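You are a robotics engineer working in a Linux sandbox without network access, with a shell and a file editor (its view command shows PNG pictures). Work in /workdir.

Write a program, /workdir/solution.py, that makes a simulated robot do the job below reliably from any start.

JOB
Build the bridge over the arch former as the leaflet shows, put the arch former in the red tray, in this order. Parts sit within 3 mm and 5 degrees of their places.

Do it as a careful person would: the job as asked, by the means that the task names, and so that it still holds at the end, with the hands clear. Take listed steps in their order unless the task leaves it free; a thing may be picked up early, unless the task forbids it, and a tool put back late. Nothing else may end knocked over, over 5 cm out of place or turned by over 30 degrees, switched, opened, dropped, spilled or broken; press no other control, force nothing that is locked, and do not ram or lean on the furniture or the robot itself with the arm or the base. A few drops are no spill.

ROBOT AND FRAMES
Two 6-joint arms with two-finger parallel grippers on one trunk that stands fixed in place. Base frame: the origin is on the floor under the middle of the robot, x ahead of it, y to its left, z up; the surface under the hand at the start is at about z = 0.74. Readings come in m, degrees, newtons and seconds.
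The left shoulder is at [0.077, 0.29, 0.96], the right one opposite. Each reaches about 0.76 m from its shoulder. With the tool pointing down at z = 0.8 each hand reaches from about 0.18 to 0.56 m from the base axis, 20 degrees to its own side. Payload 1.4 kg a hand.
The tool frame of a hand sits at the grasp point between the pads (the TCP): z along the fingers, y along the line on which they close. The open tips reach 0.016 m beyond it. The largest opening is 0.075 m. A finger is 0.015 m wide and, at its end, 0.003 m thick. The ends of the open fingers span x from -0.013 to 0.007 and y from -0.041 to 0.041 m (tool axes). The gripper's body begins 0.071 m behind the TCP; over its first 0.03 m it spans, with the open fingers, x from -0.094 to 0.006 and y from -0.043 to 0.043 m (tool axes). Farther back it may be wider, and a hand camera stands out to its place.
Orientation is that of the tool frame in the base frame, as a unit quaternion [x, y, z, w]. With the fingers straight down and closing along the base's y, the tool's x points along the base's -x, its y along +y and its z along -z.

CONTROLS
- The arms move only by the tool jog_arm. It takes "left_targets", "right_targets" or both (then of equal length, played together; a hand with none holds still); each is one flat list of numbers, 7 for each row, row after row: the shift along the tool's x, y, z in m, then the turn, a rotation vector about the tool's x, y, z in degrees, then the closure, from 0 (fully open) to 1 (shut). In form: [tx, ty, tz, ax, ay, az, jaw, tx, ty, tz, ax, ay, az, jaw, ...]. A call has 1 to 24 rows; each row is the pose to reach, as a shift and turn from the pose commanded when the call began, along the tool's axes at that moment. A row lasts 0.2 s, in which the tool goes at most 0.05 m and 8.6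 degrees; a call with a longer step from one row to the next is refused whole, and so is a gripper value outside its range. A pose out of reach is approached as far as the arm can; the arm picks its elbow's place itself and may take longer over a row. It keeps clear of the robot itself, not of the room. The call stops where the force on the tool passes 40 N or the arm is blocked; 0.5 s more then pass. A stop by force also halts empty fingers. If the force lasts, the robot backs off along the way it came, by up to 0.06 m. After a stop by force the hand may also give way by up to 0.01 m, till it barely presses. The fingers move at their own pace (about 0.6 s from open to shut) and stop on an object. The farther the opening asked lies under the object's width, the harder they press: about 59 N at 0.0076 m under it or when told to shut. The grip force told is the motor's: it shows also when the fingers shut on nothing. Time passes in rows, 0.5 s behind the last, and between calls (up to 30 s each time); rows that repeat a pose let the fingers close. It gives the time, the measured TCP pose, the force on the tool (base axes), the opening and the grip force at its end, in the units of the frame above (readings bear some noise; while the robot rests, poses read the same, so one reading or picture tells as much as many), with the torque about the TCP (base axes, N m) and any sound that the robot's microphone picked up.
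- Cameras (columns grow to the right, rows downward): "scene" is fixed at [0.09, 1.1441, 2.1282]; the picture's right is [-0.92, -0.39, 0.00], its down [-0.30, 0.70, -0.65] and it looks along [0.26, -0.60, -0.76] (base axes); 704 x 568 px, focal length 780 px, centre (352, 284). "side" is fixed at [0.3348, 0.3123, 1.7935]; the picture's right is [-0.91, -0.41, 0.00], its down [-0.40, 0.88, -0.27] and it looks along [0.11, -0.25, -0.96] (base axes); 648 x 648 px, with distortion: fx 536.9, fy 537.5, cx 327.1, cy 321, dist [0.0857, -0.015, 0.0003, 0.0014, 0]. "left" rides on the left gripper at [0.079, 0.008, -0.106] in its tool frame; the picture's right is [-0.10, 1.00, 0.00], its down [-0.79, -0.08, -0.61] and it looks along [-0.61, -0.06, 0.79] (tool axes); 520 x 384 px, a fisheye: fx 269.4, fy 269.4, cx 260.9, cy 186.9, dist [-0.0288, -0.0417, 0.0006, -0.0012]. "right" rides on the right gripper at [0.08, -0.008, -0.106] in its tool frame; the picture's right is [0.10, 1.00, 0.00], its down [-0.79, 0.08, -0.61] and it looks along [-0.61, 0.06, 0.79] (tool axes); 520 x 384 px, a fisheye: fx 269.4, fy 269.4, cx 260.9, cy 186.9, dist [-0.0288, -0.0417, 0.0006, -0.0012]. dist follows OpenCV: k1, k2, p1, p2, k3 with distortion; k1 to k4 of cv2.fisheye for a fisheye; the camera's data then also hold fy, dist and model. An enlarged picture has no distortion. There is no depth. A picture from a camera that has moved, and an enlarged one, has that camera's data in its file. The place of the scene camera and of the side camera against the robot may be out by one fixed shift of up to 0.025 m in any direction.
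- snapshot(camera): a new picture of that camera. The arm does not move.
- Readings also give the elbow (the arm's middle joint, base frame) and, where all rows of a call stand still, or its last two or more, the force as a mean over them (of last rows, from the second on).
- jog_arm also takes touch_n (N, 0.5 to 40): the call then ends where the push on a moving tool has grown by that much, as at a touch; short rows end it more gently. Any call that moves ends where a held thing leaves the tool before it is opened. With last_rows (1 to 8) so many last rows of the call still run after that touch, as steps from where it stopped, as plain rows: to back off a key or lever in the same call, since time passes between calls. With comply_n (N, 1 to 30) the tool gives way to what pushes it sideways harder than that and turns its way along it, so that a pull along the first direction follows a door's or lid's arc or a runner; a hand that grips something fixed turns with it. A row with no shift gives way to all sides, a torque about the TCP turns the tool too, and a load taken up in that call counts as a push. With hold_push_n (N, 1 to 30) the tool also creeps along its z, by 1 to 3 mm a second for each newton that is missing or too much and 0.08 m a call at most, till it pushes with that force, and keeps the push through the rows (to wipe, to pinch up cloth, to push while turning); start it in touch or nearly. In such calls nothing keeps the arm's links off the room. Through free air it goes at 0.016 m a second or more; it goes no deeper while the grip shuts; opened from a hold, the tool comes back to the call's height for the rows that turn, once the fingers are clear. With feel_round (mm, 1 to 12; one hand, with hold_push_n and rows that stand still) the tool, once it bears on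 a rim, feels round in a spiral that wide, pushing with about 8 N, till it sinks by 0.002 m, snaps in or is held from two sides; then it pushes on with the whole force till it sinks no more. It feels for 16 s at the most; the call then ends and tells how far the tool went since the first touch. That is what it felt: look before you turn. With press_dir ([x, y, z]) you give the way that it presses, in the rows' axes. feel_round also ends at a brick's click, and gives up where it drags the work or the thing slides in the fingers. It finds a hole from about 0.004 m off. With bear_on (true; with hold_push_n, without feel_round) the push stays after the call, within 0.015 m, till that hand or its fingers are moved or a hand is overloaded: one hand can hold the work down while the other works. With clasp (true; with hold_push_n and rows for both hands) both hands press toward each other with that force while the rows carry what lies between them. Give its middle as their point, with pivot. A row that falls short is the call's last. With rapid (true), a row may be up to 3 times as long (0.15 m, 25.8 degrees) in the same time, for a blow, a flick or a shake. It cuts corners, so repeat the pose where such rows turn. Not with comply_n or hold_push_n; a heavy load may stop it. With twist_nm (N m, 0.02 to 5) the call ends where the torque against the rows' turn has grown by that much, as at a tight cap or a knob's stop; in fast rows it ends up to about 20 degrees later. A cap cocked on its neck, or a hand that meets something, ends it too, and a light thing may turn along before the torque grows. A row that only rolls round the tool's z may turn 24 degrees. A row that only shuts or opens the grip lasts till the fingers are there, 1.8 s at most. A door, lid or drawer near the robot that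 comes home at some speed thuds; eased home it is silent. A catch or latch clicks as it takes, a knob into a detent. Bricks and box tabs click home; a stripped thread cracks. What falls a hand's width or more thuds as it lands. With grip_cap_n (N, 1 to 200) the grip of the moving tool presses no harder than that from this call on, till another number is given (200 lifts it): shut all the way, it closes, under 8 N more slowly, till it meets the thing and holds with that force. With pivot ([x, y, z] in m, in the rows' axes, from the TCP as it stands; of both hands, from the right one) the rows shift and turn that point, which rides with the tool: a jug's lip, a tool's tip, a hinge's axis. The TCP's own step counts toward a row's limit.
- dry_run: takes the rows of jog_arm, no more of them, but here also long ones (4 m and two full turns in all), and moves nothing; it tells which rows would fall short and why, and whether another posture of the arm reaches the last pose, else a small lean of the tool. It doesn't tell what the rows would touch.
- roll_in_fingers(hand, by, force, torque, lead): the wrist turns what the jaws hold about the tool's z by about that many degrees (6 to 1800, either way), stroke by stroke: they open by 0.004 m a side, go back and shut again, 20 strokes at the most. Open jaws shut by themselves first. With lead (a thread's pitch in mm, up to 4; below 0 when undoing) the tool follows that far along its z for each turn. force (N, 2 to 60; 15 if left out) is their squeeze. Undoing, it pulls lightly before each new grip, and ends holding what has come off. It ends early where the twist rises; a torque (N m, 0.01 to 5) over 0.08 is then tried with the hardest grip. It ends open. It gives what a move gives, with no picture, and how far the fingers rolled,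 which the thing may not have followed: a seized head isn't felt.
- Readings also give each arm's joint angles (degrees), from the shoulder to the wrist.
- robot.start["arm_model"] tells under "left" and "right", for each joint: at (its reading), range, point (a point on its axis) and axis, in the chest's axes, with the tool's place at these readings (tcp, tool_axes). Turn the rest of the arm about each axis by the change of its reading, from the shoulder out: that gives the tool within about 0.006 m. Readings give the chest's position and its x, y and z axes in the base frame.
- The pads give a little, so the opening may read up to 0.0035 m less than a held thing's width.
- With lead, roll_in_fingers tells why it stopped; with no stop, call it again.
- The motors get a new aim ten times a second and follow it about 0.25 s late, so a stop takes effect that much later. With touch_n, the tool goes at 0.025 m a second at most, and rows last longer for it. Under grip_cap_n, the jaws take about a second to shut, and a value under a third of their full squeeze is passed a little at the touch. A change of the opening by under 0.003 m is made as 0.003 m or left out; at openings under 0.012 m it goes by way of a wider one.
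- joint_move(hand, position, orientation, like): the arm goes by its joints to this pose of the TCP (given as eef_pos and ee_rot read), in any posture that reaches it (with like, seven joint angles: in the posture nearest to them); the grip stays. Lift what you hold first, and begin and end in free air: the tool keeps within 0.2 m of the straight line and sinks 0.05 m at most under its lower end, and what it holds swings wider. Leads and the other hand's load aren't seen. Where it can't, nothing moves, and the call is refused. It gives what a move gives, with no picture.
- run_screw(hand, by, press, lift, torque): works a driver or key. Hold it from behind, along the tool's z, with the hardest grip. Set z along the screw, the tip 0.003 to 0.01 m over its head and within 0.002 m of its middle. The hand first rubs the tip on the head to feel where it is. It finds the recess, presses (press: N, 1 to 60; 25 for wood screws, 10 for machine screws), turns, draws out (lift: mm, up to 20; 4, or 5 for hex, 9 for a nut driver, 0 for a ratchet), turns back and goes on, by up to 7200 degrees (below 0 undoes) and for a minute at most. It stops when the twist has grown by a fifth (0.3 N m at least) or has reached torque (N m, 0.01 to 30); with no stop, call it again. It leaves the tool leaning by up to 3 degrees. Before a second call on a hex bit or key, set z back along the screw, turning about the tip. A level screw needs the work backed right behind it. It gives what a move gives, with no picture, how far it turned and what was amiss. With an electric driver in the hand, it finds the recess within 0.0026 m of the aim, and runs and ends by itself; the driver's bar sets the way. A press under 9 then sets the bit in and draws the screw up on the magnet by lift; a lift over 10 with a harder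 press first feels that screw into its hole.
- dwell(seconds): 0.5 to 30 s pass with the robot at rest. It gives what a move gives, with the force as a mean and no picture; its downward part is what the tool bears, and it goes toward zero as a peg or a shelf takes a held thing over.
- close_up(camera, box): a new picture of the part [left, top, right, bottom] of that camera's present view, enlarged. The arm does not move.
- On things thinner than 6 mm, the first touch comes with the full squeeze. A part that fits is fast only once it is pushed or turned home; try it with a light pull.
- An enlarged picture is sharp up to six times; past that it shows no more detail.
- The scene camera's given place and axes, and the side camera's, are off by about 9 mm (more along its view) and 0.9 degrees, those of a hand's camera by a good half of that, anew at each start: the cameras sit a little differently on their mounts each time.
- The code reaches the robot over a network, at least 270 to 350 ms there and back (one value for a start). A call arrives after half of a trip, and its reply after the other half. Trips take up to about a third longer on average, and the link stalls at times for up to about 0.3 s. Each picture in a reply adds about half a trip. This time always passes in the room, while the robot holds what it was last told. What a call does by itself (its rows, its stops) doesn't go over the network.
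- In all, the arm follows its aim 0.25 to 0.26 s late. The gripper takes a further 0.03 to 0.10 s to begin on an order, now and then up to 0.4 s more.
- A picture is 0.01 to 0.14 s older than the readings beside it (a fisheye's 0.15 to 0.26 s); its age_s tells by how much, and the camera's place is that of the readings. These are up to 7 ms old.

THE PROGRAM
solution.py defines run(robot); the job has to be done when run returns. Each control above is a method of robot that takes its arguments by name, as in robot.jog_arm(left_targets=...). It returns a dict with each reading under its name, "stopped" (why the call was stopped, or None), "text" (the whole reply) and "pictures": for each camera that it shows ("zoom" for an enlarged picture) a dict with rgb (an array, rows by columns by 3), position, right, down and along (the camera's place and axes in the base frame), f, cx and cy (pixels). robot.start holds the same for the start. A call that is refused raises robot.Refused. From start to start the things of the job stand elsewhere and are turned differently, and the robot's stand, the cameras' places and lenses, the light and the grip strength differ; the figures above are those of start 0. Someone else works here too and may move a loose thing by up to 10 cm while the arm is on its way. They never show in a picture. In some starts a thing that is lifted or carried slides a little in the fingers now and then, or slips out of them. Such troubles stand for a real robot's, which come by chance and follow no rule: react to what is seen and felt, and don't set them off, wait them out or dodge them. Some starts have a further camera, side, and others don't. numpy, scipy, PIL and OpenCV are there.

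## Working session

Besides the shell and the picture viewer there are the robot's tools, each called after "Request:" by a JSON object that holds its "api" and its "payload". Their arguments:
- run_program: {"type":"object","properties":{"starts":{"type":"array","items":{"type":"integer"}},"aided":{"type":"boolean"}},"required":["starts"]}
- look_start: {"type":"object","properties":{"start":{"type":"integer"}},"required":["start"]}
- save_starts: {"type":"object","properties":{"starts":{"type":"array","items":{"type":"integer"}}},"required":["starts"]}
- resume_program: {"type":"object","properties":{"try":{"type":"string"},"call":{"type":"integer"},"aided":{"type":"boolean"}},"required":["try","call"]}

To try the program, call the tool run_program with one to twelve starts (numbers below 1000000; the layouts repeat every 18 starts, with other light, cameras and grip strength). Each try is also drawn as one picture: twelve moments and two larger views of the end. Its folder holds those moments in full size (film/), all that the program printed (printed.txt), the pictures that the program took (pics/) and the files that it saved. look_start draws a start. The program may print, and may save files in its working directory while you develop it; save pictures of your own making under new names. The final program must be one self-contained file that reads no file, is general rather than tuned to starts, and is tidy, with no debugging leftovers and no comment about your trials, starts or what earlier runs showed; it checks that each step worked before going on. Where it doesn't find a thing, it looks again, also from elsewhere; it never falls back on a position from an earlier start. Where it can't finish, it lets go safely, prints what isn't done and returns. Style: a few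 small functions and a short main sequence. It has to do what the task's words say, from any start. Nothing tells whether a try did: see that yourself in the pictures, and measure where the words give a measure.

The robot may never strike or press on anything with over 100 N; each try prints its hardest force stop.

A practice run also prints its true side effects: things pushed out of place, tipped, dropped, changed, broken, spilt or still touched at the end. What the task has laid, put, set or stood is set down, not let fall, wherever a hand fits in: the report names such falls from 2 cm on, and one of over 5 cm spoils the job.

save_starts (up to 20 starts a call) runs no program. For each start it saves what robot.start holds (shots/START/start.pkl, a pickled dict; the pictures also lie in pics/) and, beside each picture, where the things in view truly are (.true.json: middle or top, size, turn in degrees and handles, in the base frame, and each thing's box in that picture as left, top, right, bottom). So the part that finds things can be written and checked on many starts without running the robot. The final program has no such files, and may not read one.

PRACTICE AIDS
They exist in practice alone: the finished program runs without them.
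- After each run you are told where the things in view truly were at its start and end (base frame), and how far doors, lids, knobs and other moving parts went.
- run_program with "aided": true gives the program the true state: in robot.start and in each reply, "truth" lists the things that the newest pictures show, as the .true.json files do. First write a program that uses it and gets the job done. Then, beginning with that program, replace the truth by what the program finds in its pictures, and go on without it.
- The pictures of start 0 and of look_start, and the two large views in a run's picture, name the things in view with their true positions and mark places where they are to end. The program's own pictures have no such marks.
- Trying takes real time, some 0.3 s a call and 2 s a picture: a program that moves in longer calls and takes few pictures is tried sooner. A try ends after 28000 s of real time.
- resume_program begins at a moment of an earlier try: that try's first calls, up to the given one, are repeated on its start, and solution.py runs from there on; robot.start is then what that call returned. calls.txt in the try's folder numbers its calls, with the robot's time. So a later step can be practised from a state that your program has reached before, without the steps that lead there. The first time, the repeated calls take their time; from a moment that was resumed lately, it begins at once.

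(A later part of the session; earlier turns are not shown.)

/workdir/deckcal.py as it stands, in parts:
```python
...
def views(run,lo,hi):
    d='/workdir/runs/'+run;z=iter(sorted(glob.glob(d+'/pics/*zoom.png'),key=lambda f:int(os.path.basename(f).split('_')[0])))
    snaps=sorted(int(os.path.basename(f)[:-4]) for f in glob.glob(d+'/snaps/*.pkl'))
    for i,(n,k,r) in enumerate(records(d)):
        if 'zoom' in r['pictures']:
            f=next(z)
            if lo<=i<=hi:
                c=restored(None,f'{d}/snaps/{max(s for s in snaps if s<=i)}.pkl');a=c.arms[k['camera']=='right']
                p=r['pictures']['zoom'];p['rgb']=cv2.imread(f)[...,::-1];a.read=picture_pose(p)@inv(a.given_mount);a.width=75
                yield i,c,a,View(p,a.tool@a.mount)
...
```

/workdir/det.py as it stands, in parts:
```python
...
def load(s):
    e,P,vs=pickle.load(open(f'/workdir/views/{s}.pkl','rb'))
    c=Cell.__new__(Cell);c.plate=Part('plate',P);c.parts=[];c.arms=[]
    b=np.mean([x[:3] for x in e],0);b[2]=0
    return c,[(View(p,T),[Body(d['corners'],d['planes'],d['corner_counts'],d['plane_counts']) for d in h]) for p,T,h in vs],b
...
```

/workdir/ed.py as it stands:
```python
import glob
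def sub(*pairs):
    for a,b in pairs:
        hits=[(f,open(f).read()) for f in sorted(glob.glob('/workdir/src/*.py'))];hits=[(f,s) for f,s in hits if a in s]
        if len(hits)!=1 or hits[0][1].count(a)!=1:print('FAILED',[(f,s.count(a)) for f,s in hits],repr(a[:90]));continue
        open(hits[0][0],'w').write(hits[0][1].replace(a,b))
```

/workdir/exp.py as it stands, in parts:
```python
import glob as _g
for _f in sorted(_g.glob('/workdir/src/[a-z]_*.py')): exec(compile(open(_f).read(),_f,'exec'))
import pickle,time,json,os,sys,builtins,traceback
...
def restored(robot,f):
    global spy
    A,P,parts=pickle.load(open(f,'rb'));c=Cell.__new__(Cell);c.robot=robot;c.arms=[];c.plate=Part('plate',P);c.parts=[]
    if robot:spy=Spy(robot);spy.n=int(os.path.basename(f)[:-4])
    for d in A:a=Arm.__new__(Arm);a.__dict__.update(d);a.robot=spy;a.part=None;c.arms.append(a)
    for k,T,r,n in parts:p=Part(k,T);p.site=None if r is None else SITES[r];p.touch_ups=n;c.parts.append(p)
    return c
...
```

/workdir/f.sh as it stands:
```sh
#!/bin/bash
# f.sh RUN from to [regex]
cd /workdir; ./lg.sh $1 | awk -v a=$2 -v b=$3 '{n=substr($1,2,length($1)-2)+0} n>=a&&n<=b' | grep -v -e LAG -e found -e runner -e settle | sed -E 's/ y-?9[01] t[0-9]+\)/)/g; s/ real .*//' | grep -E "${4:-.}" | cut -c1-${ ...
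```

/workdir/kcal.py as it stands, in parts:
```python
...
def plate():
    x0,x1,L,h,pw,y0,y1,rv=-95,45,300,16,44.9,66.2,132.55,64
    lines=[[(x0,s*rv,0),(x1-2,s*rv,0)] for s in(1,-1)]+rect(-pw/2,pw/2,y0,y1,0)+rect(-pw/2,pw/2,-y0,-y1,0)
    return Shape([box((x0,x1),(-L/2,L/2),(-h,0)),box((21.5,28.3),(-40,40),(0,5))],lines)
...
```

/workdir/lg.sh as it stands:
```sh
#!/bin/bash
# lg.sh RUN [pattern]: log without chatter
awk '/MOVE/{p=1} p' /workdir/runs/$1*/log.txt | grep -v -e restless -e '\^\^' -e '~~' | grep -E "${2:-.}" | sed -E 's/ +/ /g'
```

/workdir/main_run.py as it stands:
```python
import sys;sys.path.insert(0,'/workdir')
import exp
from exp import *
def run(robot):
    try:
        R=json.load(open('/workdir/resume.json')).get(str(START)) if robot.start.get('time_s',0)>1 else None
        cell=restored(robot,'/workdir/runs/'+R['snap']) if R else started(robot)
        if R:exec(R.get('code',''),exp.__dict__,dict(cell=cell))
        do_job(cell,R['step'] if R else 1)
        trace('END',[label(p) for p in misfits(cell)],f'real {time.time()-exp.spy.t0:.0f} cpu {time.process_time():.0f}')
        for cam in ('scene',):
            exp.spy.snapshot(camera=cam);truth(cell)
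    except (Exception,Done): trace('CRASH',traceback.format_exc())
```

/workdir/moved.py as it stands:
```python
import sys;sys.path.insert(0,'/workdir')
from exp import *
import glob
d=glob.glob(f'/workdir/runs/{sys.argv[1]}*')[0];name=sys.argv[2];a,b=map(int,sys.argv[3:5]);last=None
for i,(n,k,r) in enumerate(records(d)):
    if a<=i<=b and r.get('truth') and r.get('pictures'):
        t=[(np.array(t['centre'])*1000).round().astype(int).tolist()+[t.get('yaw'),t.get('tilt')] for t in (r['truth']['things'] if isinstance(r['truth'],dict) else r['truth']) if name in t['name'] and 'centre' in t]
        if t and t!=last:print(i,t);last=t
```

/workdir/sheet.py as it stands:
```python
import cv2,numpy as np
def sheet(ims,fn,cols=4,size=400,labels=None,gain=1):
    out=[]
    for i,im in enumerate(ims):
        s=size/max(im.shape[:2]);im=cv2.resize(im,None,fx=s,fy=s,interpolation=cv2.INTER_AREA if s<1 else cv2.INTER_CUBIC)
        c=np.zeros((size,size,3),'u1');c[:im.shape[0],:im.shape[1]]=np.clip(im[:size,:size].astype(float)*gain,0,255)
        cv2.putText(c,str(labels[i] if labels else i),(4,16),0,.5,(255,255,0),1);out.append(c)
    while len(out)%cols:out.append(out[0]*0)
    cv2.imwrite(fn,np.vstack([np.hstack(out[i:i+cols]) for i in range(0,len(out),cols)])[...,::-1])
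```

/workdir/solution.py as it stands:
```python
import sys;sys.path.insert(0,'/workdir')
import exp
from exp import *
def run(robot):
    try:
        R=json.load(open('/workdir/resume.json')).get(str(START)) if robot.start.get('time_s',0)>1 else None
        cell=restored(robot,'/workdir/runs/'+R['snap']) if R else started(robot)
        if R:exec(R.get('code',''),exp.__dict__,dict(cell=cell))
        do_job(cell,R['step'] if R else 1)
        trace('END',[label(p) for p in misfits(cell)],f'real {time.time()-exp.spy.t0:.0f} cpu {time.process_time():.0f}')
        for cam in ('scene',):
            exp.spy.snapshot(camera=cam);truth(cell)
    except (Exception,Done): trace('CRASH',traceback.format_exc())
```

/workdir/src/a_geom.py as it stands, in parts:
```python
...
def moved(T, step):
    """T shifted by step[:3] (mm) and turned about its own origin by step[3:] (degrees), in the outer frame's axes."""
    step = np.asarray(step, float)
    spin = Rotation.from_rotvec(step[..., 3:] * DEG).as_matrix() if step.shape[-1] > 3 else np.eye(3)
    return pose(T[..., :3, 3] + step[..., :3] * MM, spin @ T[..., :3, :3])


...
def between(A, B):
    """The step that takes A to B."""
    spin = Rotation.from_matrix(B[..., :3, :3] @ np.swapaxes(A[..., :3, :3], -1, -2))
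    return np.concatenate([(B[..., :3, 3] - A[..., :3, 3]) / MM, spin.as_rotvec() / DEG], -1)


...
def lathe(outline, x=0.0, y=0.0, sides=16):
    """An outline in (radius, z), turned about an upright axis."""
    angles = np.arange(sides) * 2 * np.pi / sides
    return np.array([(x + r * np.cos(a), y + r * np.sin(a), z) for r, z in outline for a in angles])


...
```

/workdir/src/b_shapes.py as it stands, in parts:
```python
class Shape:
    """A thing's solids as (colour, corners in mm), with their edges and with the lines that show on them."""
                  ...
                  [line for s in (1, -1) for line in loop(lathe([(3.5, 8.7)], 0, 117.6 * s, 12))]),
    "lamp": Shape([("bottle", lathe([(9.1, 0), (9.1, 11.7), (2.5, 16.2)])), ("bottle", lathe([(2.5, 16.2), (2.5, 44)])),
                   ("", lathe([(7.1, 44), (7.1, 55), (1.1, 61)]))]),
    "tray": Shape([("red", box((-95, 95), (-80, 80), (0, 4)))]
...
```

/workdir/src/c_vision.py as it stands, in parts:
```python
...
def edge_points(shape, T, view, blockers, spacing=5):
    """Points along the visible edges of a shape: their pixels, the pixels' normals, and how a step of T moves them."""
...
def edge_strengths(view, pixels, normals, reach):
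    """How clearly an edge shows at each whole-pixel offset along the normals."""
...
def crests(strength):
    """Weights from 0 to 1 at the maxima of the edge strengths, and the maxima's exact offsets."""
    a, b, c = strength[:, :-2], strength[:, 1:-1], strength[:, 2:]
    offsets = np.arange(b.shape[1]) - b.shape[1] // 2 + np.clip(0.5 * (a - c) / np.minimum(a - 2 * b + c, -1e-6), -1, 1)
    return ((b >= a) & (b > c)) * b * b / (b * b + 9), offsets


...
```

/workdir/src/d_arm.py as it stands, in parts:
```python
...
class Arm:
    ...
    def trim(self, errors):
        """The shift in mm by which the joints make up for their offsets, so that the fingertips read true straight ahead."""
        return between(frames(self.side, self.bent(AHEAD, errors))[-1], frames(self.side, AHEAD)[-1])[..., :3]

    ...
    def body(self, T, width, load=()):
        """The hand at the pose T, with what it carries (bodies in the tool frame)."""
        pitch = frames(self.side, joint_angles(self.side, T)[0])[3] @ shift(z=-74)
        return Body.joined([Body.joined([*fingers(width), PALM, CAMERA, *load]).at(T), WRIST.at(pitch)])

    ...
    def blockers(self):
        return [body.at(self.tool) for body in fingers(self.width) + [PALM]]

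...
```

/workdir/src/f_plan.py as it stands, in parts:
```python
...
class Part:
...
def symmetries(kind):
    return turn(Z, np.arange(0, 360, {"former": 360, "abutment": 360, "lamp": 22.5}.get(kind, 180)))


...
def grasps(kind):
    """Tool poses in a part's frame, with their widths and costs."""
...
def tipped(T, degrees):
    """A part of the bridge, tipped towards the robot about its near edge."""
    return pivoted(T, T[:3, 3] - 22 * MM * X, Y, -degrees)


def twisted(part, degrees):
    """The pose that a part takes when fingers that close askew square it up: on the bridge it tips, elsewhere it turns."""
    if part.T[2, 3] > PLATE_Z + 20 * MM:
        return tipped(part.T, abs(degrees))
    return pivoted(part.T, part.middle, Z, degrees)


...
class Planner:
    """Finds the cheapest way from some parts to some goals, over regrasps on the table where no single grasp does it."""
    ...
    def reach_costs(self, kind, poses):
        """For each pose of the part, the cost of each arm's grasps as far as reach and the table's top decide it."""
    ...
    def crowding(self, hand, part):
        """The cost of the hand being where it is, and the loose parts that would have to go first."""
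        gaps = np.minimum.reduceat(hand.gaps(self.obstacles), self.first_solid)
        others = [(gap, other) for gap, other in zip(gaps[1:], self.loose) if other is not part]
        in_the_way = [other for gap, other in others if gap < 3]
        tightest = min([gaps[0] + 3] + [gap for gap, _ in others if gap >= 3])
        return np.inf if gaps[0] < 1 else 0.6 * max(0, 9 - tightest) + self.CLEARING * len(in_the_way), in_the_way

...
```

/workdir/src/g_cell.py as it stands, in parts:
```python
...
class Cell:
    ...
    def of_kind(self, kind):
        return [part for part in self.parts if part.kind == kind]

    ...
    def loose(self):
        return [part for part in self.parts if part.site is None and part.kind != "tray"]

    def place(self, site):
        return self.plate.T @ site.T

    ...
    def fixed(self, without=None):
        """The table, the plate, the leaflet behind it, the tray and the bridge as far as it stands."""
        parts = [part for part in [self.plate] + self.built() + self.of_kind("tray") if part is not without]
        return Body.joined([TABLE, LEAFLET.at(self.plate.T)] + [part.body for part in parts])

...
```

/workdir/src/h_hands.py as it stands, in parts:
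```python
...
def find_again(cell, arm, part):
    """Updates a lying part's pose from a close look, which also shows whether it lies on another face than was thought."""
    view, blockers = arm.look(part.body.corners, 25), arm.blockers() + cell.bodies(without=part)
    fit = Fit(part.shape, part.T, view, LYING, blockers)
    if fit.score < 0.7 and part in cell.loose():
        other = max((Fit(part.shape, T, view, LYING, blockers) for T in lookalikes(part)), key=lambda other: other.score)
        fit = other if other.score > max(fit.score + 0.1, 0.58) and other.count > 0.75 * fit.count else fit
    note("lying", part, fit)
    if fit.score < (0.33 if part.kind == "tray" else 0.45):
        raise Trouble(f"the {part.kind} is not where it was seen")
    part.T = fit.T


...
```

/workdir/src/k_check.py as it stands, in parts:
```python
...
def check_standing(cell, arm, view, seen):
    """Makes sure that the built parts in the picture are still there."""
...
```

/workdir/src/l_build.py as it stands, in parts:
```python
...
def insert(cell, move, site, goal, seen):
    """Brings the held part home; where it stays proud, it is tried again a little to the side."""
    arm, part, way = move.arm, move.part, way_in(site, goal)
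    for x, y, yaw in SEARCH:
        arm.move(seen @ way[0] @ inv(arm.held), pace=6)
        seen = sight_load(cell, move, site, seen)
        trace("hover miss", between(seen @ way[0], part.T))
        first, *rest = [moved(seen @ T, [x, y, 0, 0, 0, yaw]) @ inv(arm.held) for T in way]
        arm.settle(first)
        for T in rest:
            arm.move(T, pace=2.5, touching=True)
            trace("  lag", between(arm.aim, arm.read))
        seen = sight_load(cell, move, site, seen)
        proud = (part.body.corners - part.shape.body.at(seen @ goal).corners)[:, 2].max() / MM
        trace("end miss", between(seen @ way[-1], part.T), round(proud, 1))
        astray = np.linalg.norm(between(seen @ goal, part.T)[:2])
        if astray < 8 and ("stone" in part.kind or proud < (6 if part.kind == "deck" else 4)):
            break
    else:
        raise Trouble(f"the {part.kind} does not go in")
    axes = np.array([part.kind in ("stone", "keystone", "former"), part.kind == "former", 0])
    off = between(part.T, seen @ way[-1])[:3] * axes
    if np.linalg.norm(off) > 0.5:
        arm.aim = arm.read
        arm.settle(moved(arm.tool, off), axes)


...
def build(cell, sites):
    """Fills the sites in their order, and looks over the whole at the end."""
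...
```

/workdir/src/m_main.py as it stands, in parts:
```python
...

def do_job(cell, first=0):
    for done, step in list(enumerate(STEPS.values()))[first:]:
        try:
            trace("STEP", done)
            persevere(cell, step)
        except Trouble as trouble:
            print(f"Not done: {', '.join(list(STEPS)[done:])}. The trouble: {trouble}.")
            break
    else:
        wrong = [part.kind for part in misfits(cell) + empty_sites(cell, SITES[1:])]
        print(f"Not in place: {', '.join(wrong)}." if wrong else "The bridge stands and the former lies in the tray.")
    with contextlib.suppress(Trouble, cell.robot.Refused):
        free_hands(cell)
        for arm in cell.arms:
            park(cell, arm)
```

```bash
cd /workdir; export OMP_NUM_THREADS=1 OPENBLAS_NUM_THREADS=1; W=130 ./f.sh 032_start123 487 540 | grep -v -e TRUTH -e "built stone" -e "built keys"; python3 moved.py 032_start123 lamp 487 540; echo; python3 moved.py 032_start132 lamp 0 640;  W=130 ./f.sh 032_start132 466 473 | grep -v TRUTH | tail -3;  W=130 ./f.sh 032_start132 530 537 | grep -v TRUTH | tail -4
```

```text
[487] #240 bridge plate 0.73 217 [-0.98 -1.88 -0.35 0. -0.12 -0.35]
[487] #241 built deck 0.83 708 [ 0.49 -0.3 -0.03 0.16 -0.54 0.33]
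[487] SITS deck12 [ 0.45 -0.31 -0.03 0.17 -0.54 0.33] 0.83 708
[487] MOVE right lamp w14 twist 0 from [ 318.33 -349.07] to [576.41 48.3 853.5 ] last=True tilt 0 lean d48
[490] #245 lying lamp 0.51 270 [-0.52 4.35 1.8 0.69 0.88 -1.24]
[493] #246 lying lamp 0.48 250 [-0.3 1.48 0.17 0.15 0.12 -0.56]
[498] #247 bridge plate 0.78 1074 [-1.45 0.83 1.94 -0.05 0.29 0.1 ]
[498] #248 held lamp 0.62 117 [-0.34 -0.06 -0.18 -0. -0.32 0. ]
[498] goal [ 0. 0. 0. 0. 0. 135.] 28.949282916130734
[500] #249 bridge plate 0.80 1073 [ 0.02 -0.21 -0.02 0.06 0.15 -0.02]
[500] #250 held lamp 0.55 115 [ 0.14 0.15 -0.22 -0.09 -0.03 -0. ]
[500] hover miss [ 0.87 0.96 2.97 0.1 -0.1 0.07]
[503] lag [ 3.74 2.78 4.27 0.66 -1.16 -0. ]
[504] #251 bridge plate 0.72 1150 [-1.44 -1.05 0.54 0.01 -1.42 -0.23]
[504] #252 held lamp 0.53 110 [ 0.19 0.02 -0.23 -0.28 -0.14 -0.02]
[504] end miss [8.73 4.14 4.08 0.5 0.34 0.29] 2.2
[507] #253 bridge plate 0.80 927 [0.66 1.64 0.53 0.07 0.19 0.09]
[507] #254 built lamp 0.61 126 [ 8.7 3.99 1.36 -0.45 0.29 -0.01]
[507] SITS lamp13 [ 8.74 4.05 1.38 -0.45 0.29 -0. ] 0.61 126
[511] #256 bridge plate 0.72 1373 [ 0. 0.55 0.62 -0.2 0.05 0.23]
[511] #257 built lamp 0.41 121 [ 1.17 4.45 -2.25 -1.16 -2.51 0.1 ]
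[511] SITS lamp13 None 0.41 121
[513] #258 bridge plate 0.74 1433 [-1.03 -0.83 0.83 -0.29 0.12 0.11]
[513] #259 built lamp 0.66 129 [ 9.36 5.05 0.24 -0.49 0.81 -0.04]
[513] SITS lamp13 [ 9.48 5.11 0.27 -0.49 0.81 -0. ] 0.66 129
[515] #260 bridge plate 0.77 1404 [ 0.75 1.84 -1.13 -0.22 0.03 -0.02]
[515] #261 built lamp 0.64 121 [ 9.49 4.33 0.29 0.36 1.14 -0.03]
[515] SITS lamp13 [ 9.65 4.29 0.31 0.36 1.14 -0. ] 0.64 121
[515] FUSED lamp13 [ 9.02 4.95 0.72 -0.06 0.98 0. ] 2
[515] REPICK lamp13
[515] MOVE left lamp w14 twist 0 from [585.29 53.24] to [576.41 48.3 853.5 ] last=True tilt 0 lean d36
[517] #262 lying lamp 0.60 235 [ 0.13 -1.24 1.08 -0.06 0.22 0.25]
[519] #263 lying lamp 0.63 263 [-0.55 0.05 0.13 0.02 0.08 1.17]
[524] #264 bridge plate 0.78 1091 [ 0.83 0.51 -0.26 -0.2 -0.05 -0.01]
[524] #265 held lamp 0.62 120 [ 0.24 0.17 -0.64 0.31 -0.61 0. ]
[524] goal [ 0. 0. 0. 0. 0. 67.5] 30.67953577982865
[526] #266 bridge plate 0.77 1297 [-1.06 -1.86 0.12 -0.11 0.02 -0.15]
[526] #267 held lamp 0.64 115 [ 0.15 0.01 -0.11 0.35 0.01 0.01]
[526] hover miss [ 1.82 1.95 0.49 -0.08 -0.04 -0.01]
[529] lag [ 0.02 0.23 2.4 0.04 -0.17 0.04]
[530] #268 bridge plate 0.79 1365 [-0.21 0.02 -0.12 -0.08 0.14 -0.01]
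[530] #269 held lamp 0.64 116 [-0.28 0.15 -0.02 0.24 0.11 0. ]
[530] end miss [-0.48 -0.96 2.68 0.11 -0.15 -0.08] 0.7
[533] #270 bridge plate 0.79 1137 [ 0.44 0.98 -0.16 -0.12 0.16 0.08]
[533] #271 built lamp 0.69 129 [-0.69 -0.9 0.67 0.46 0.89 0.02]
[533] SITS lamp13 [-0.56 -0.97 0.66 0.46 0.89 0. ] 0.69 129
[536] #273 bridge plate 0.66 713 [-0.19 -1.02 0.05 0.16 0.03 -0.31]
[536] #274 built former 0.65 179 [ 0.05 -0.25 -0.07 0. -0.02 0.07]
[536] SITS form0 [-1.41 0.06 -0.07 0. -0.02 -0.04] 0.65 179
[537] #275 built abutment 0.67 122 [-0. -0.7 -0.04 0.02 0.12 0.19]
[537] SITS abut1 [ 0.04 -0.7 -0.03 0.02 0.12 0.19] 0.67 122
[538] SITS keys9 [-0.27 -0.4 0.79 0.24 -0.81 -2.66] 0.8 76
[539] SITS ston8 [ 0.5 0.18 0.03 0.03 -0.03 -0.09] 0.75 126
[540] SITS ston4 [ 1.09 0.3 0.13 0.29 -0.09 -0.02] 0.77 171
487 [[321, -341, 770, -32.0, 0]]
498 [[582, 47, 918, 75.0, 1]]
500 [[582, 52, 900, 98.0, 1]]
504 [[585, 54, 886, 99.0, 2]]
507 [[589, 55, 884, 99.0, 0]]
524 [[580, 48, 918, 53.0, 2]]
526 [[581, 52, 898, 75.0, 1]]
530 [[579, 49, 885, 75.0, 1]]
533 [[579, 49, 884, 75.0, 0]]

0 [[430, -345, 770, 14.0, 0]]
601 [[628, 52, 920, 39.0, 1]]
603 [[631, 52, 898, 61.0, 1]]
607 [[630, 51, 885, 61.0, 1]]
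610 [[630, 50, 884, 61.0, 0]]
[469] MOVE right lamp w14 twist 0 from [ 429.53 -341.52] to [628.72 55.63 853.5 ] last=True tilt 0 lean d54
[472] #223 lying lamp 0.41 271 [-0.2 2.47 0.37 -0.15 0.73 -1.29]
[472] TROUBLE the lamp is not where it was seen
[535] MOVE right lamp w14 twist 0 from [ 430.64 -341.03] to [628.72 55.63 853.5 ] last=True tilt 0 lean d54
[537] #264 lying lamp 0.43 272 [-1.08 1.54 0.66 0.2 0.52 0.09]
[537] TROUBLE the lamp is not where it was seen
```

```bash
cd /workdir; export OMP_NUM_THREADS=1 OPENBLAS_NUM_THREADS=1; python3 - <<'EOF'
import cv2,numpy as np
from sheet import sheet
I=[cv2.imread(f'/workdir/runs/032_start{s}/fits/{n:03d}.jpg') for s,n in((132,223),(132,264),(123,245),(123,246),(123,250),(123,263))]
cv2.imwrite('/tmp/s.png',np.vstack([np.hstack(I[:3]),np.hstack(I[3:])]))
EOF
grep -h "lying" runs/03[12]*/log.txt runs/025*/log.txt | awk '{k=$4; s[k]=s[k]" "$5} END{for(k in s)print k, s[k]}' | python3 -c "
import sys,numpy as np
for l in sys.stdin:
    k,*v=l.split();v=np.sort(np.array(v,float));print(k,len(v),v[:14],np.median(v))"
```

```text
pier 83 [0.14 0.27 0.35 0.6  0.63 0.63 0.64 0.65 0.65 0.65 0.66 0.66 0.68 0.68] 0.74
abutment 131 [0.06 0.08 0.14 0.43 0.55 0.57 0.57 0.57 0.57 0.59 0.6  0.6  0.6  0.6 ] 0.65
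stone 344 [0.03 0.09 0.1  0.2  0.39 0.42 0.43 0.45 0.45 0.48 0.5  0.5  0.5  0.51] 0.75
deck 53 [0.56 0.56 0.59 0.61 0.61 0.61 0.63 0.63 0.63 0.63 0.64 0.65 0.65 0.66] 0.69
keystone 41 [0.14 0.62 0.67 0.7  0.71 0.73 0.73 0.74 0.74 0.75 0.76 0.77 0.78 0.78] 0.81
former 144 [0.19 0.5  0.54 0.56 0.56 0.58 0.59 0.59 0.6  0.6  0.6  0.62 0.63 0.63] 0.73
lamp 32 [0.41 0.43 0.45 0.46 0.46 0.48 0.49 0.49 0.51 0.51 0.51 0.51 0.51 0.55] 0.59
tray 22 [0.37 0.39 0.41 0.42 0.42 0.42 0.42 0.42 0.43 0.43 0.44 0.44 0.45 0.45] 0.44
```

View /tmp/s.png

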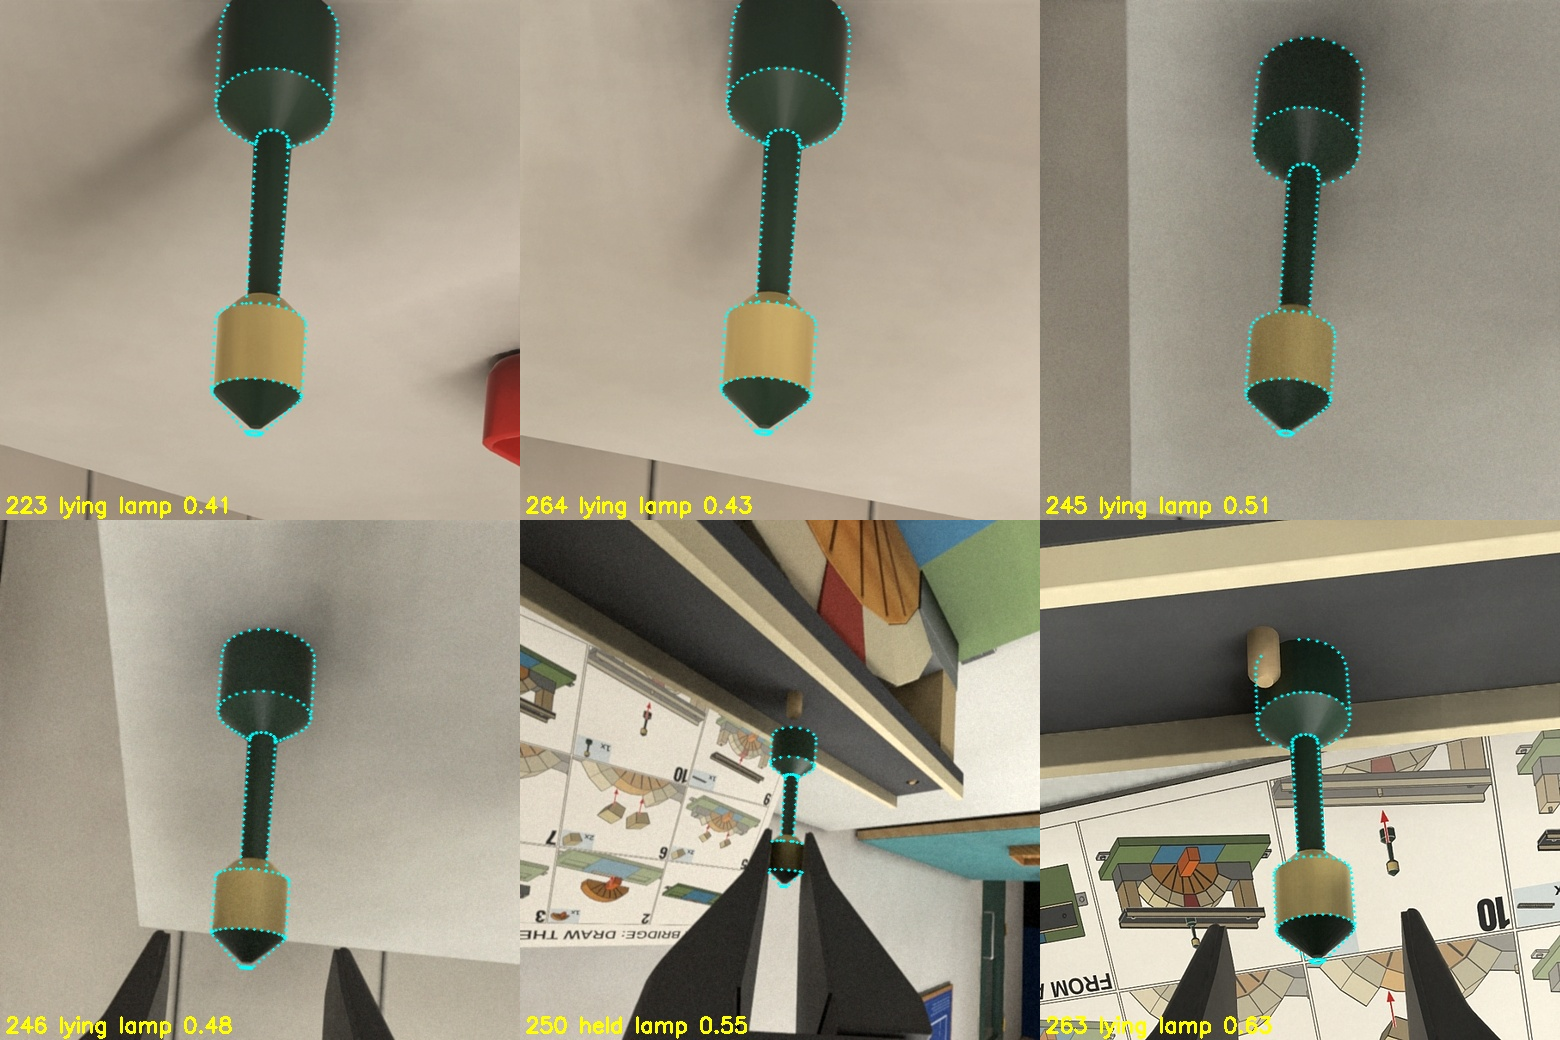

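```bash
cd /workdir; export OMP_NUM_THREADS=1 OPENBLAS_NUM_THREADS=1; python3 - <<'EOF'
import json,glob
for f in glob.glob('/workdir/shots/0/pics/*scene*.true.json'):
    for t in json.load(open(f))['things']:
        if 'lamp' in t['name']:print(t)
EOF
cat > lampcal.py <<'EOF'
import sys;sys.path.insert(0,'/workdir')
from exp import *
import glob,re
from deckcal import views
def lamp(p):
    rb,zb,zc,rs,z0,rh,z1,z2,z3=p
    return Shape([("bottle", lathe([(rb, 0), (rb, zb), (rs, zc)])), ("bottle", lathe([(rs, zc), (rs, z0)])),
                   ("", lathe([(rs,z0),(rh, z1), (rh, z2), (0, z3)]))])
D=[]
for d in sorted(glob.glob('/workdir/runs/032*')):
    N=[int(m) for m in re.findall(r'\[(\d+)\] +#\d+ lying lamp',open(d+'/log.txt').read())][:2]
    if not N:continue
    for i,c,a,v in views(os.path.basename(d),N[0],N[-1]):
        if i in N:
            p=c.of_kind('lamp')[0];f=Fit(p.shape,p.T,v,LYING,a.blockers());D.append([v,f.T,a.blockers()]);print(d[-3:],i,round(f.score,2),end='; ')
p=np.array([9.1,11.7,16.2,2.5,39.5,7.1,44,55,61.5])
def score(p):
    sh=lamp(p);s=[]
    for v,T,bl in D:
        px,nm,*_=edge_points(sh,T,v,bl,3)
        w,o=crests(edge_strengths(v,px,nm,6));s.append((w/(1+(o/1.5)**2)).max(1).mean())
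    return np.mean(s)
for step in(.6,.4,.3,.2,.15,.1,.05):
    for j in range(len(p)):
        C=[p+np.eye(len(p))[j]*k*step for k in(0,-1,1)];p=max(C,key=score)
    sh=lamp(p);S=[]
    for e in D:f=Fit(sh,e[1],e[0],(1,.7),e[2]);e[1]=f.T;S.append(f.score)
    print(step,p,np.mean(S).round(3),min(S))
print(np.array([e[1][2,3] for e in D])*1000)
EOF
python3 lampcal.py
```

```text
{'name': 'model lamp post', 'centre': [0.518, -0.144, 0.77], 'size': [0.018, 0.018, 0.061], 'yaw': -129.0, 'tilt': 0, 'foot_top_z': [0.74, 0.801], 'box': [409, 214, 417, 235]}
121 461 0.61; 121 463 0.59; 123 490 0.51; 123 493 0.42; 124 432 0.45; 124 434 0.44; 126 480 0.61; 126 483 0.49; 128 413 0.49; 128 415 0.44; 132 472 0.41; 132 537 0.43; 133 682 0.51; 133 684 0.46; 135 385 0.58; 135 387 0.53; 0.6 [ 9.1 11.7 16.2  2.5 40.1  7.1 44.  55.  60.9] 0.594 0.45740176694406437
0.4 [ 9.1 11.7 16.2  2.5 40.1  7.1 44.  55.  60.9] 0.616 0.5002202600866371
0.3 [ 9.1 11.7 16.2  2.8 40.4  7.1 44.  55.  60.9] 0.642 0.5525803582374772
0.2 [ 9.1 11.7 16.4  2.8 40.4  7.1 44.  55.  60.9] 0.659 0.5891944326794142
0.15 [ 9.1  11.7  16.4   2.65 40.25  7.1  44.   55.   60.9 ] 0.672 0.5851388520129571
0.1 [ 9.1  11.7  16.3   2.65 40.25  7.   44.   55.   60.9 ] 0.683 0.6167067226549295
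0.05 [ 9.05 11.65 16.35  2.7  40.3   7.   44.   55.   60.9 ] 0.689 0.6294860817253788
[741.03 741.47 741.87 741.75 743.01 742.74 742.14 742.46 744.26 744.45 739.76 740.61 742.45 742.89 744.37 743.07]
```

```bash
cd /workdir; export OMP_NUM_THREADS=1 OPENBLAS_NUM_THREADS=1; python3 - <<'EOF'
from ed import sub
sub(('''    "lamp": Shape([("bottle", lathe([(9.1, 0), (9.1, 11.7), (2.5, 16.2)])), ("bottle", lathe([(2.5, 16.2), (2.5, 44)])),
                   ("", lathe([(7.1, 44), (7.1, 55), (1.1, 61)]))]),''',
'''    "lamp": Shape([("bottle", lathe([(9.15, 0), (9.15, 11.8), (2.7, 16.5)])), ("bottle", lathe([(2.7, 16.5), (2.7, 40.7)])),
                   ("", lathe([(2.7, 40.7), (7.1, 44.5), (7.1, 55.6), (0, 61.6)]))]),'''),
('''        astray = np.linalg.norm(between(seen @ goal, part.T)[:2])
        if astray < 8 and (''','''        astray = np.linalg.norm(between(seen @ way[-1], part.T)[:2])
        if astray < 6 and ('''),
('''    fit = Fit(part.shape, part.T, view, LYING, blockers)
    if fit.score < 0.7 and part in cell.loose():''','''    fit = Fit(part.shape, part.T, view, (1.5, 1) if on_bridge(part) else LYING, blockers)
    if fit.score < 0.7 and part in cell.loose() and not on_bridge(part):'''),
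('''def twisted(part, degrees):''','''def on_bridge(part):
    return part.T[2, 3] > PLATE_Z + 20 * MM and part.body.corners[:, 2].min() > PLATE_Z + 15 * MM


def twisted(part, degrees):'''),
('''    if part.T[2, 3] > PLATE_Z + 20 * MM:
        return tipped''','''    if on_bridge(part):
        return tipped'''))
EOF
python3 - <<'EOF'
import sys;sys.path.insert(0,'/workdir')
from exp import *
for s in SITES:print(s.rank,s.kind,(s.T[2,3]*1000).round(1),(SHAPES[s.kind].body.at(s.T).corners[:,2].min()*1000).round(1))
EOF
```

```text
0 former 0.0 0.0
1 abutment -6.0 -6.0
2 abutment -6.0 -6.0
3 stone 30.4 21.3
4 stone 30.4 21.3
5 stone 46.6 40.0
6 stone 46.6 40.0
7 stone 57.0 53.5
8 stone 57.0 53.5
9 keystone 60.6 60.6
10 pier 33.4 33.4
11 pier 33.4 33.4
12 deck 88.8 88.8
13 lamp 97.5 97.5
```

```bash
cd /workdir; export OMP_NUM_THREADS=1 OPENBLAS_NUM_THREADS=1; python3 - <<'EOF'
from ed import sub
sub(('''    return part.T[2, 3] > PLATE_Z + 20 * MM and part.body.corners''','''    return part.body.corners'''))
EOF
cat > build.py <<'EOF'
# joins src/*.py into one clean file: python3 build.py OUT
import ast,glob,sys
DEV={'trace','note','keep','truth'}
HEAD=open('/workdir/src/head.txt').read()
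text=''.join(open(f).read() for f in sorted(glob.glob('/workdir/src/[a-z]_*.py')))
def dev(n):
    if isinstance(n,ast.Expr):return isinstance(n.value,ast.Call) and getattr(n.value.func,'id','') in DEV
    return isinstance(n,ast.If) and not n.orelse and all(map(dev,n.body))
drop=set()
for n in ast.walk(ast.parse(text)):
    if dev(n):drop|=set(range(n.lineno,n.end_lineno+1))
text=''.join(l for i,l in enumerate(text.splitlines(True),1) if i not in drop)
for old,new in(('def do_job(cell, first=0):\n','def run(robot):\n    cell = Cell(robot)\n'),('list(enumerate(STEPS.values()))[first:]','enumerate(STEPS.values())')):
    assert text.count(old)==1,old;text=text.replace(old,new)
text=HEAD+text
tree=ast.parse(text);ns={};exec(compile(text,'solution','exec'),ns)
import builtins,symtable
def free(t):
    for s in t.get_symbols():
        if s.is_global() and s.is_referenced() and s.get_name() not in ns and not hasattr(builtins,s.get_name()):print('UNDEFINED',t.get_name(),s.get_name())
        if t.get_type()=='function' and s.is_local() and not s.is_referenced() and not s.get_name().startswith(('_','.')) and not any(c.lookup(s.get_name()).is_free() for c in allkids(t) if s.get_name() in c.get_identifiers()):print('unused',t.get_name(),s.get_name())
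    for c in t.get_children():free(c)
def allkids(t):
    for c in t.get_children():yield c;yield from allkids(c)
free(symtable.symtable(text,'solution','exec'))
import re
for n in ast.walk(tree):
    if isinstance(n,(ast.FunctionDef,ast.ClassDef)) and not n.name.startswith('__') and n.name!='run' and len(re.findall(r'\b'+n.name+r'\b',text))<2:print('never used',n.name)
open(sys.argv[1],'w').write(text);print(len(text.splitlines()),'lines; longest',max(map(len,text.splitlines())))
EOF
cat > src/head.txt <<'EOF'
"""Builds the toy arch bridge over its former in the leaflet's order, then draws the former out and lays it in the red tray.

Everything is measured with the hand cameras, by fitting the parts' known shapes to the edges in the pictures; the same
fits teach each arm how far it truly is from its readings. The job itself is listed in STEPS, at the end.
"""
EOF
python3 build.py /tmp/clean.py; for L in 5 11 1; do python3 mock.py $L 2>&1 | tail -3; done
```

```text
UNDEFINED top s
UNDEFINED top line
UNDEFINED top side
UNDEFINED top y
UNDEFINED top z
UNDEFINED top rank
UNDEFINED top entry
unused prism outline
unused lathe x
unused lathe y
unused lathe angles
unused fingers widths
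unused best_fit shape
unused best_fit guess
unused best_fit view
unused best_fit spread
unused best_fit blockers
unused best_fit axes
unused follow marks
unused grasps rank
unused crowding part
unused of_kind kind
unused bodies without
unused fixed without
unused bridge without
unused go start
unused go end
unused go raised
unused rim marks
unused genexpr same
unused missing cell
unused inspect sites
unused push setback
unused insert x
unused insert y
unused insert yaw
unused empty_sites cell
1716 lines; longest 141
Not done: building the arch, setting piers, deck and lamp, drawing the former out, checking the bridge, putting the former in the tray. The trouble: no grasp takes the abutment there.
calls 158 pics 37 rows 1346 cpu 37.495246701 False
rss 188
The bridge stands and the former lies in the tray.
calls 393 pics 130 rows 2820 cpu 49.571878838 True
rss 145
The bridge stands and the former lies in the tray.
calls 368 pics 124 rows 2612 cpu 42.954207865 True
rss 151
```

```bash
cd /workdir; export OMP_NUM_THREADS=1 OPENBLAS_NUM_THREADS=1; python3 - <<'EOF'
from ed import sub
sub(('for (rank, point), lean, flip in itertools.product(enumerate(points), range','for point, lean, flip in itertools.product(points, range'))
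EOF
cat > margins.py <<'EOF'
# least tilt by which each site can be reached, for given arm errors
import sys;sys.path.insert(0,'/workdir')
import exp
from exp import *
import glob
def cells(L):
    for d in sorted(glob.glob('/workdir/runs/0[23]*start*')):
        S=glob.glob(d+'/snaps/*.pkl')
        if S and int(d.split('start')[-1].split('_')[0])%18==L:
            S=sorted(S,key=lambda f:int(os.path.basename(f)[:-4]))
            for f in {S[0],S[len(S)//2]}:
                try:yield f[14:-4].replace('/snaps',''),restored(None,f)
                except Exception as e:pass
for L in map(int,sys.argv[1:]):
  for name,c in cells(L):
    c.parts=[p for p in c.parts if p.kind=='tray'];o=[]
    for s in SITES:
        G,W,base=grasps(s.kind);pl=Planner(c.arms,c.fixed(),[]);best=None
        if s.kind in TILTS:
            for t in range(0,31):
                goals=tipped(c.place(s),np.array([t]))[:,None]@symmetries(s.kind);goals=goals.reshape(-1,4,4)
                cost=pl.reach_costs(s.kind,goals)
                for n,k in zip(*np.nonzero(np.isfinite(cost))):
                    a,g=c.arms[k//len(G)],k%len(G)
                    if np.isfinite(pl.crowding(a.body(goals[n]@G[g],[W[g],min(75,W[g]+16)]),None)[0]):best=f'{s.kind[0]}{s.rank}:{t}{a.name[0]}';break
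                if best:break
            o.append(best or f'{s.kind[0]}{s.rank}:NONE')
        p=Part(s.kind,c.place(s));p.site=s;c.parts.append(p)
    print(L,name,*o,'| base',*[(a.errors[:2]+a.trim(a.errors)[:2]-c.plate.T[:2,3]/MM).round() for a in c.arms])
EOF
python3 margins.py 5 6 7
```

```text
5 024_start95/73 a1:8l a2:17r s3:19r s4:7l s5:16l s6:9l s7:12l s8:13l k9:22l d12:2l | base [-623.   -1.] [-650.   -2.]
5 024_start95/61 a1:8l a2:17r s3:19r s4:7l s5:16l s6:9l s7:12l s8:13l k9:22l d12:2l | base [-623.   -1.] [-650.   -2.]
5 025_start113/434 a1:7l a2:16r s3:18r s4:6l s5:16l s6:8l s7:12l s8:13l k9:21l d12:0l | base [-620.   -1.] [-650.    2.]
5 025_start113/62 a1:8l a2:17r s3:19r s4:7l s5:16l s6:9l s7:12l s8:13l k9:22l d12:4l | base [-622.   -1.] [-650.   -3.]
5 032_start131/278 a1:7l a2:16r s3:18r s4:6l s5:16l s6:8l s7:11l s8:13l k9:21l d12:0l | base [-621.    1.] [-648.   -5.]
5 032_start131/61 a1:8l a2:18r s3:19r s4:7l s5:16l s6:9l s7:12l s8:13l k9:22l d12:2l | base [-622.   -2.] [-650.   -3.]
6 024_start96/61 a1:9l a2:9r s3:9r s4:10l s5:12r s6:10l s7:10l s8:12l k9:20l d12:0r | base [-628.  -48.] [-632.  -54.]
6 024_start96/73 a1:9l a2:9r s3:9r s4:10l s5:12r s6:10l s7:10l s8:12l k9:20l d12:0r | base [-628.  -48.] [-632.  -54.]
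6 025_start114/338 a1:9l a2:9r s3:9r s4:10l s5:12r s6:10l s7:10l s8:12l k9:20l d12:0r | base [-627.  -49.] [-632.  -55.]
6 025_start114/64 a1:9l a2:9r s3:10r s4:10l s5:13l s6:10l s7:11l s8:12l k9:20l d12:0r | base [-629.  -50.] [-634.  -53.]
6 032_start132/339 a1:9l a2:8r s3:8r s4:9l s5:12r s6:9l s7:10l s8:12l k9:20l d12:0r | base [-628.  -47.] [-630.  -54.]
6 032_start132/63 a1:9l a2:10r s3:10r s4:10l s5:13l s6:10l s7:11l s8:12l k9:20l d12:0r | base [-629.  -49.] [-634.  -51.]
7 024_start97/89 a1:9l a2:8r s3:8r s4:9l s5:11r s6:9l s7:10l s8:11l k9:19l d12:0r | base [-617.  -52.] [-628.  -47.]
7 024_start97/61 a1:9l a2:8r s3:8r s4:9l s5:11r s6:9l s7:10l s8:11l k9:19l d12:0r | base [-617.  -52.] [-628.  -47.]
7 025_start115/64 a1:9l a2:8r s3:8r s4:9l s5:11r s6:9l s7:10l s8:11l k9:20l d12:0r | base [-619.  -52.] [-628.  -47.]
7 025_start115/260 a1:8l a2:8r s3:8r s4:8l s5:11l s6:8l s7:9l s8:11l k9:19l d12:0r | base [-618.  -47.] [-628.  -48.]
7 032_start133/282 a1:9l a2:7r s3:7r s4:9l s5:10r s6:9l s7:10l s8:11l k9:20l d12:0r | base [-620.  -53.] [-627.  -48.]
7 032_start133/61 a1:9l a2:8r s3:8r s4:9l s5:11r s6:9l s7:10l s8:12l k9:20l d12:0r | base [-620.  -56.] [-628.  -47.]
```

```bash
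cd /workdir; export OMP_NUM_THREADS=1 OPENBLAS_NUM_THREADS=1; python3 - <<'EOF'
from ed import sub
sub(('''TILTS = {"abutment": range(3, 18, 2), "stone": range(0, 23, 2), "keystone": range(0, 23, 2), "deck": range(0, 23, 2)}''',
'''TILTS = {"abutment": range(3, 24, 2), "stone": range(0, 27, 2), "keystone": range(0, 27, 2), "deck": range(0, 19, 2)}'''),
('''tilts * (tilts / 6 if kind == "abutment" else 1.0)''','''tilts * {"abutment": tilts / 6, "deck": 2.0}.get(kind, 1.0)'''))
EOF
(for L in 5 6; do python3 mock.py $L 2>&1 | grep -E "deck|abut|calls|TROUBLE|Not" | sed 's/ real.*//; s/  */ /g' | cut -c1-150; done > /tmp/a1.txt &); for L in 7 14; do python3 mock.py $L 2>&1 | grep -E "deck|calls|TROUBLE|Not" | sed 's/ real.*//; s/  */ /g' | cut -c1-150; done; sleep 15; cat /tmp/a1.txt
```

```text
[272] MOVE left deck w50 twist 0 from [393.69 38.86] to [628.75 30.24 850.12] last=True tilt 14 lean u33
calls 387 pics 130 rows 2717 cpu 43.003011895 True
[272] MOVE right deck w50 twist 0 from [ 364.68 -106.8 ] to [581.07 -56.06 845.57] last=True tilt 2 lean u36
calls 387 pics 130 rows 2774 cpu 48.215524479 True
[49] MOVE right abutment w44 twist 0 from [ 416.16 -481.33] to [ 400.91 -246.98 740. ] last=False tilt 0 lean d0
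[61] MOVE left abutment w44 twist 0 from [ 400.91 -246.98] to [624.64 88.52 753.44] last=True tilt 9 lean d43
[84] MOVE right abutment w44 twist 0 from [ 464.33 -255.57] to [ 400.91 -246.98 740. ] last=False tilt 0 lean d0
[98] MOVE right abutment w44 twist 0 from [ 400.91 -246.98] to [ 623.71 -110.48 757.16] last=True tilt 19 lean u30
[297] MOVE left deck w50 twist 0 from [386.01 -17.88] to [624.26 -10.98 850.12] last=True tilt 14 lean u38
calls 411 pics 136 rows 2850 cpu 46.585969353 True
[46] MOVE left abutment w44 twist 0 from [ 365.71 -191.11] to [628.45 155.13 753.44] last=True tilt 9 lean d49
[66] MOVE right abutment w44 twist 0 from [ 470.21 -193.34] to [628.15 -43.87 754.95] last=True tilt 13 lean d44
[288] MOVE left deck w50 twist 0 from [471.46 91.68] to [628.06 55.63 850.12] last=True tilt 14 lean u38
calls 404 pics 133 rows 2836 cpu 47.833636558 True
```

```bash
cd /workdir; python3 - <<'EOF'
from ed import sub
sub(('"deck": range(0, 19, 2)}','"deck": range(0, 23, 2)}'))
EOF
cp main_run.py solution.py; echo '{}' > resume.json
df -h /workdir | tail -1; du -sh runs
```

```text
/dev/vda        252G  6.3G   75G   8% /
4.6G	runs
```

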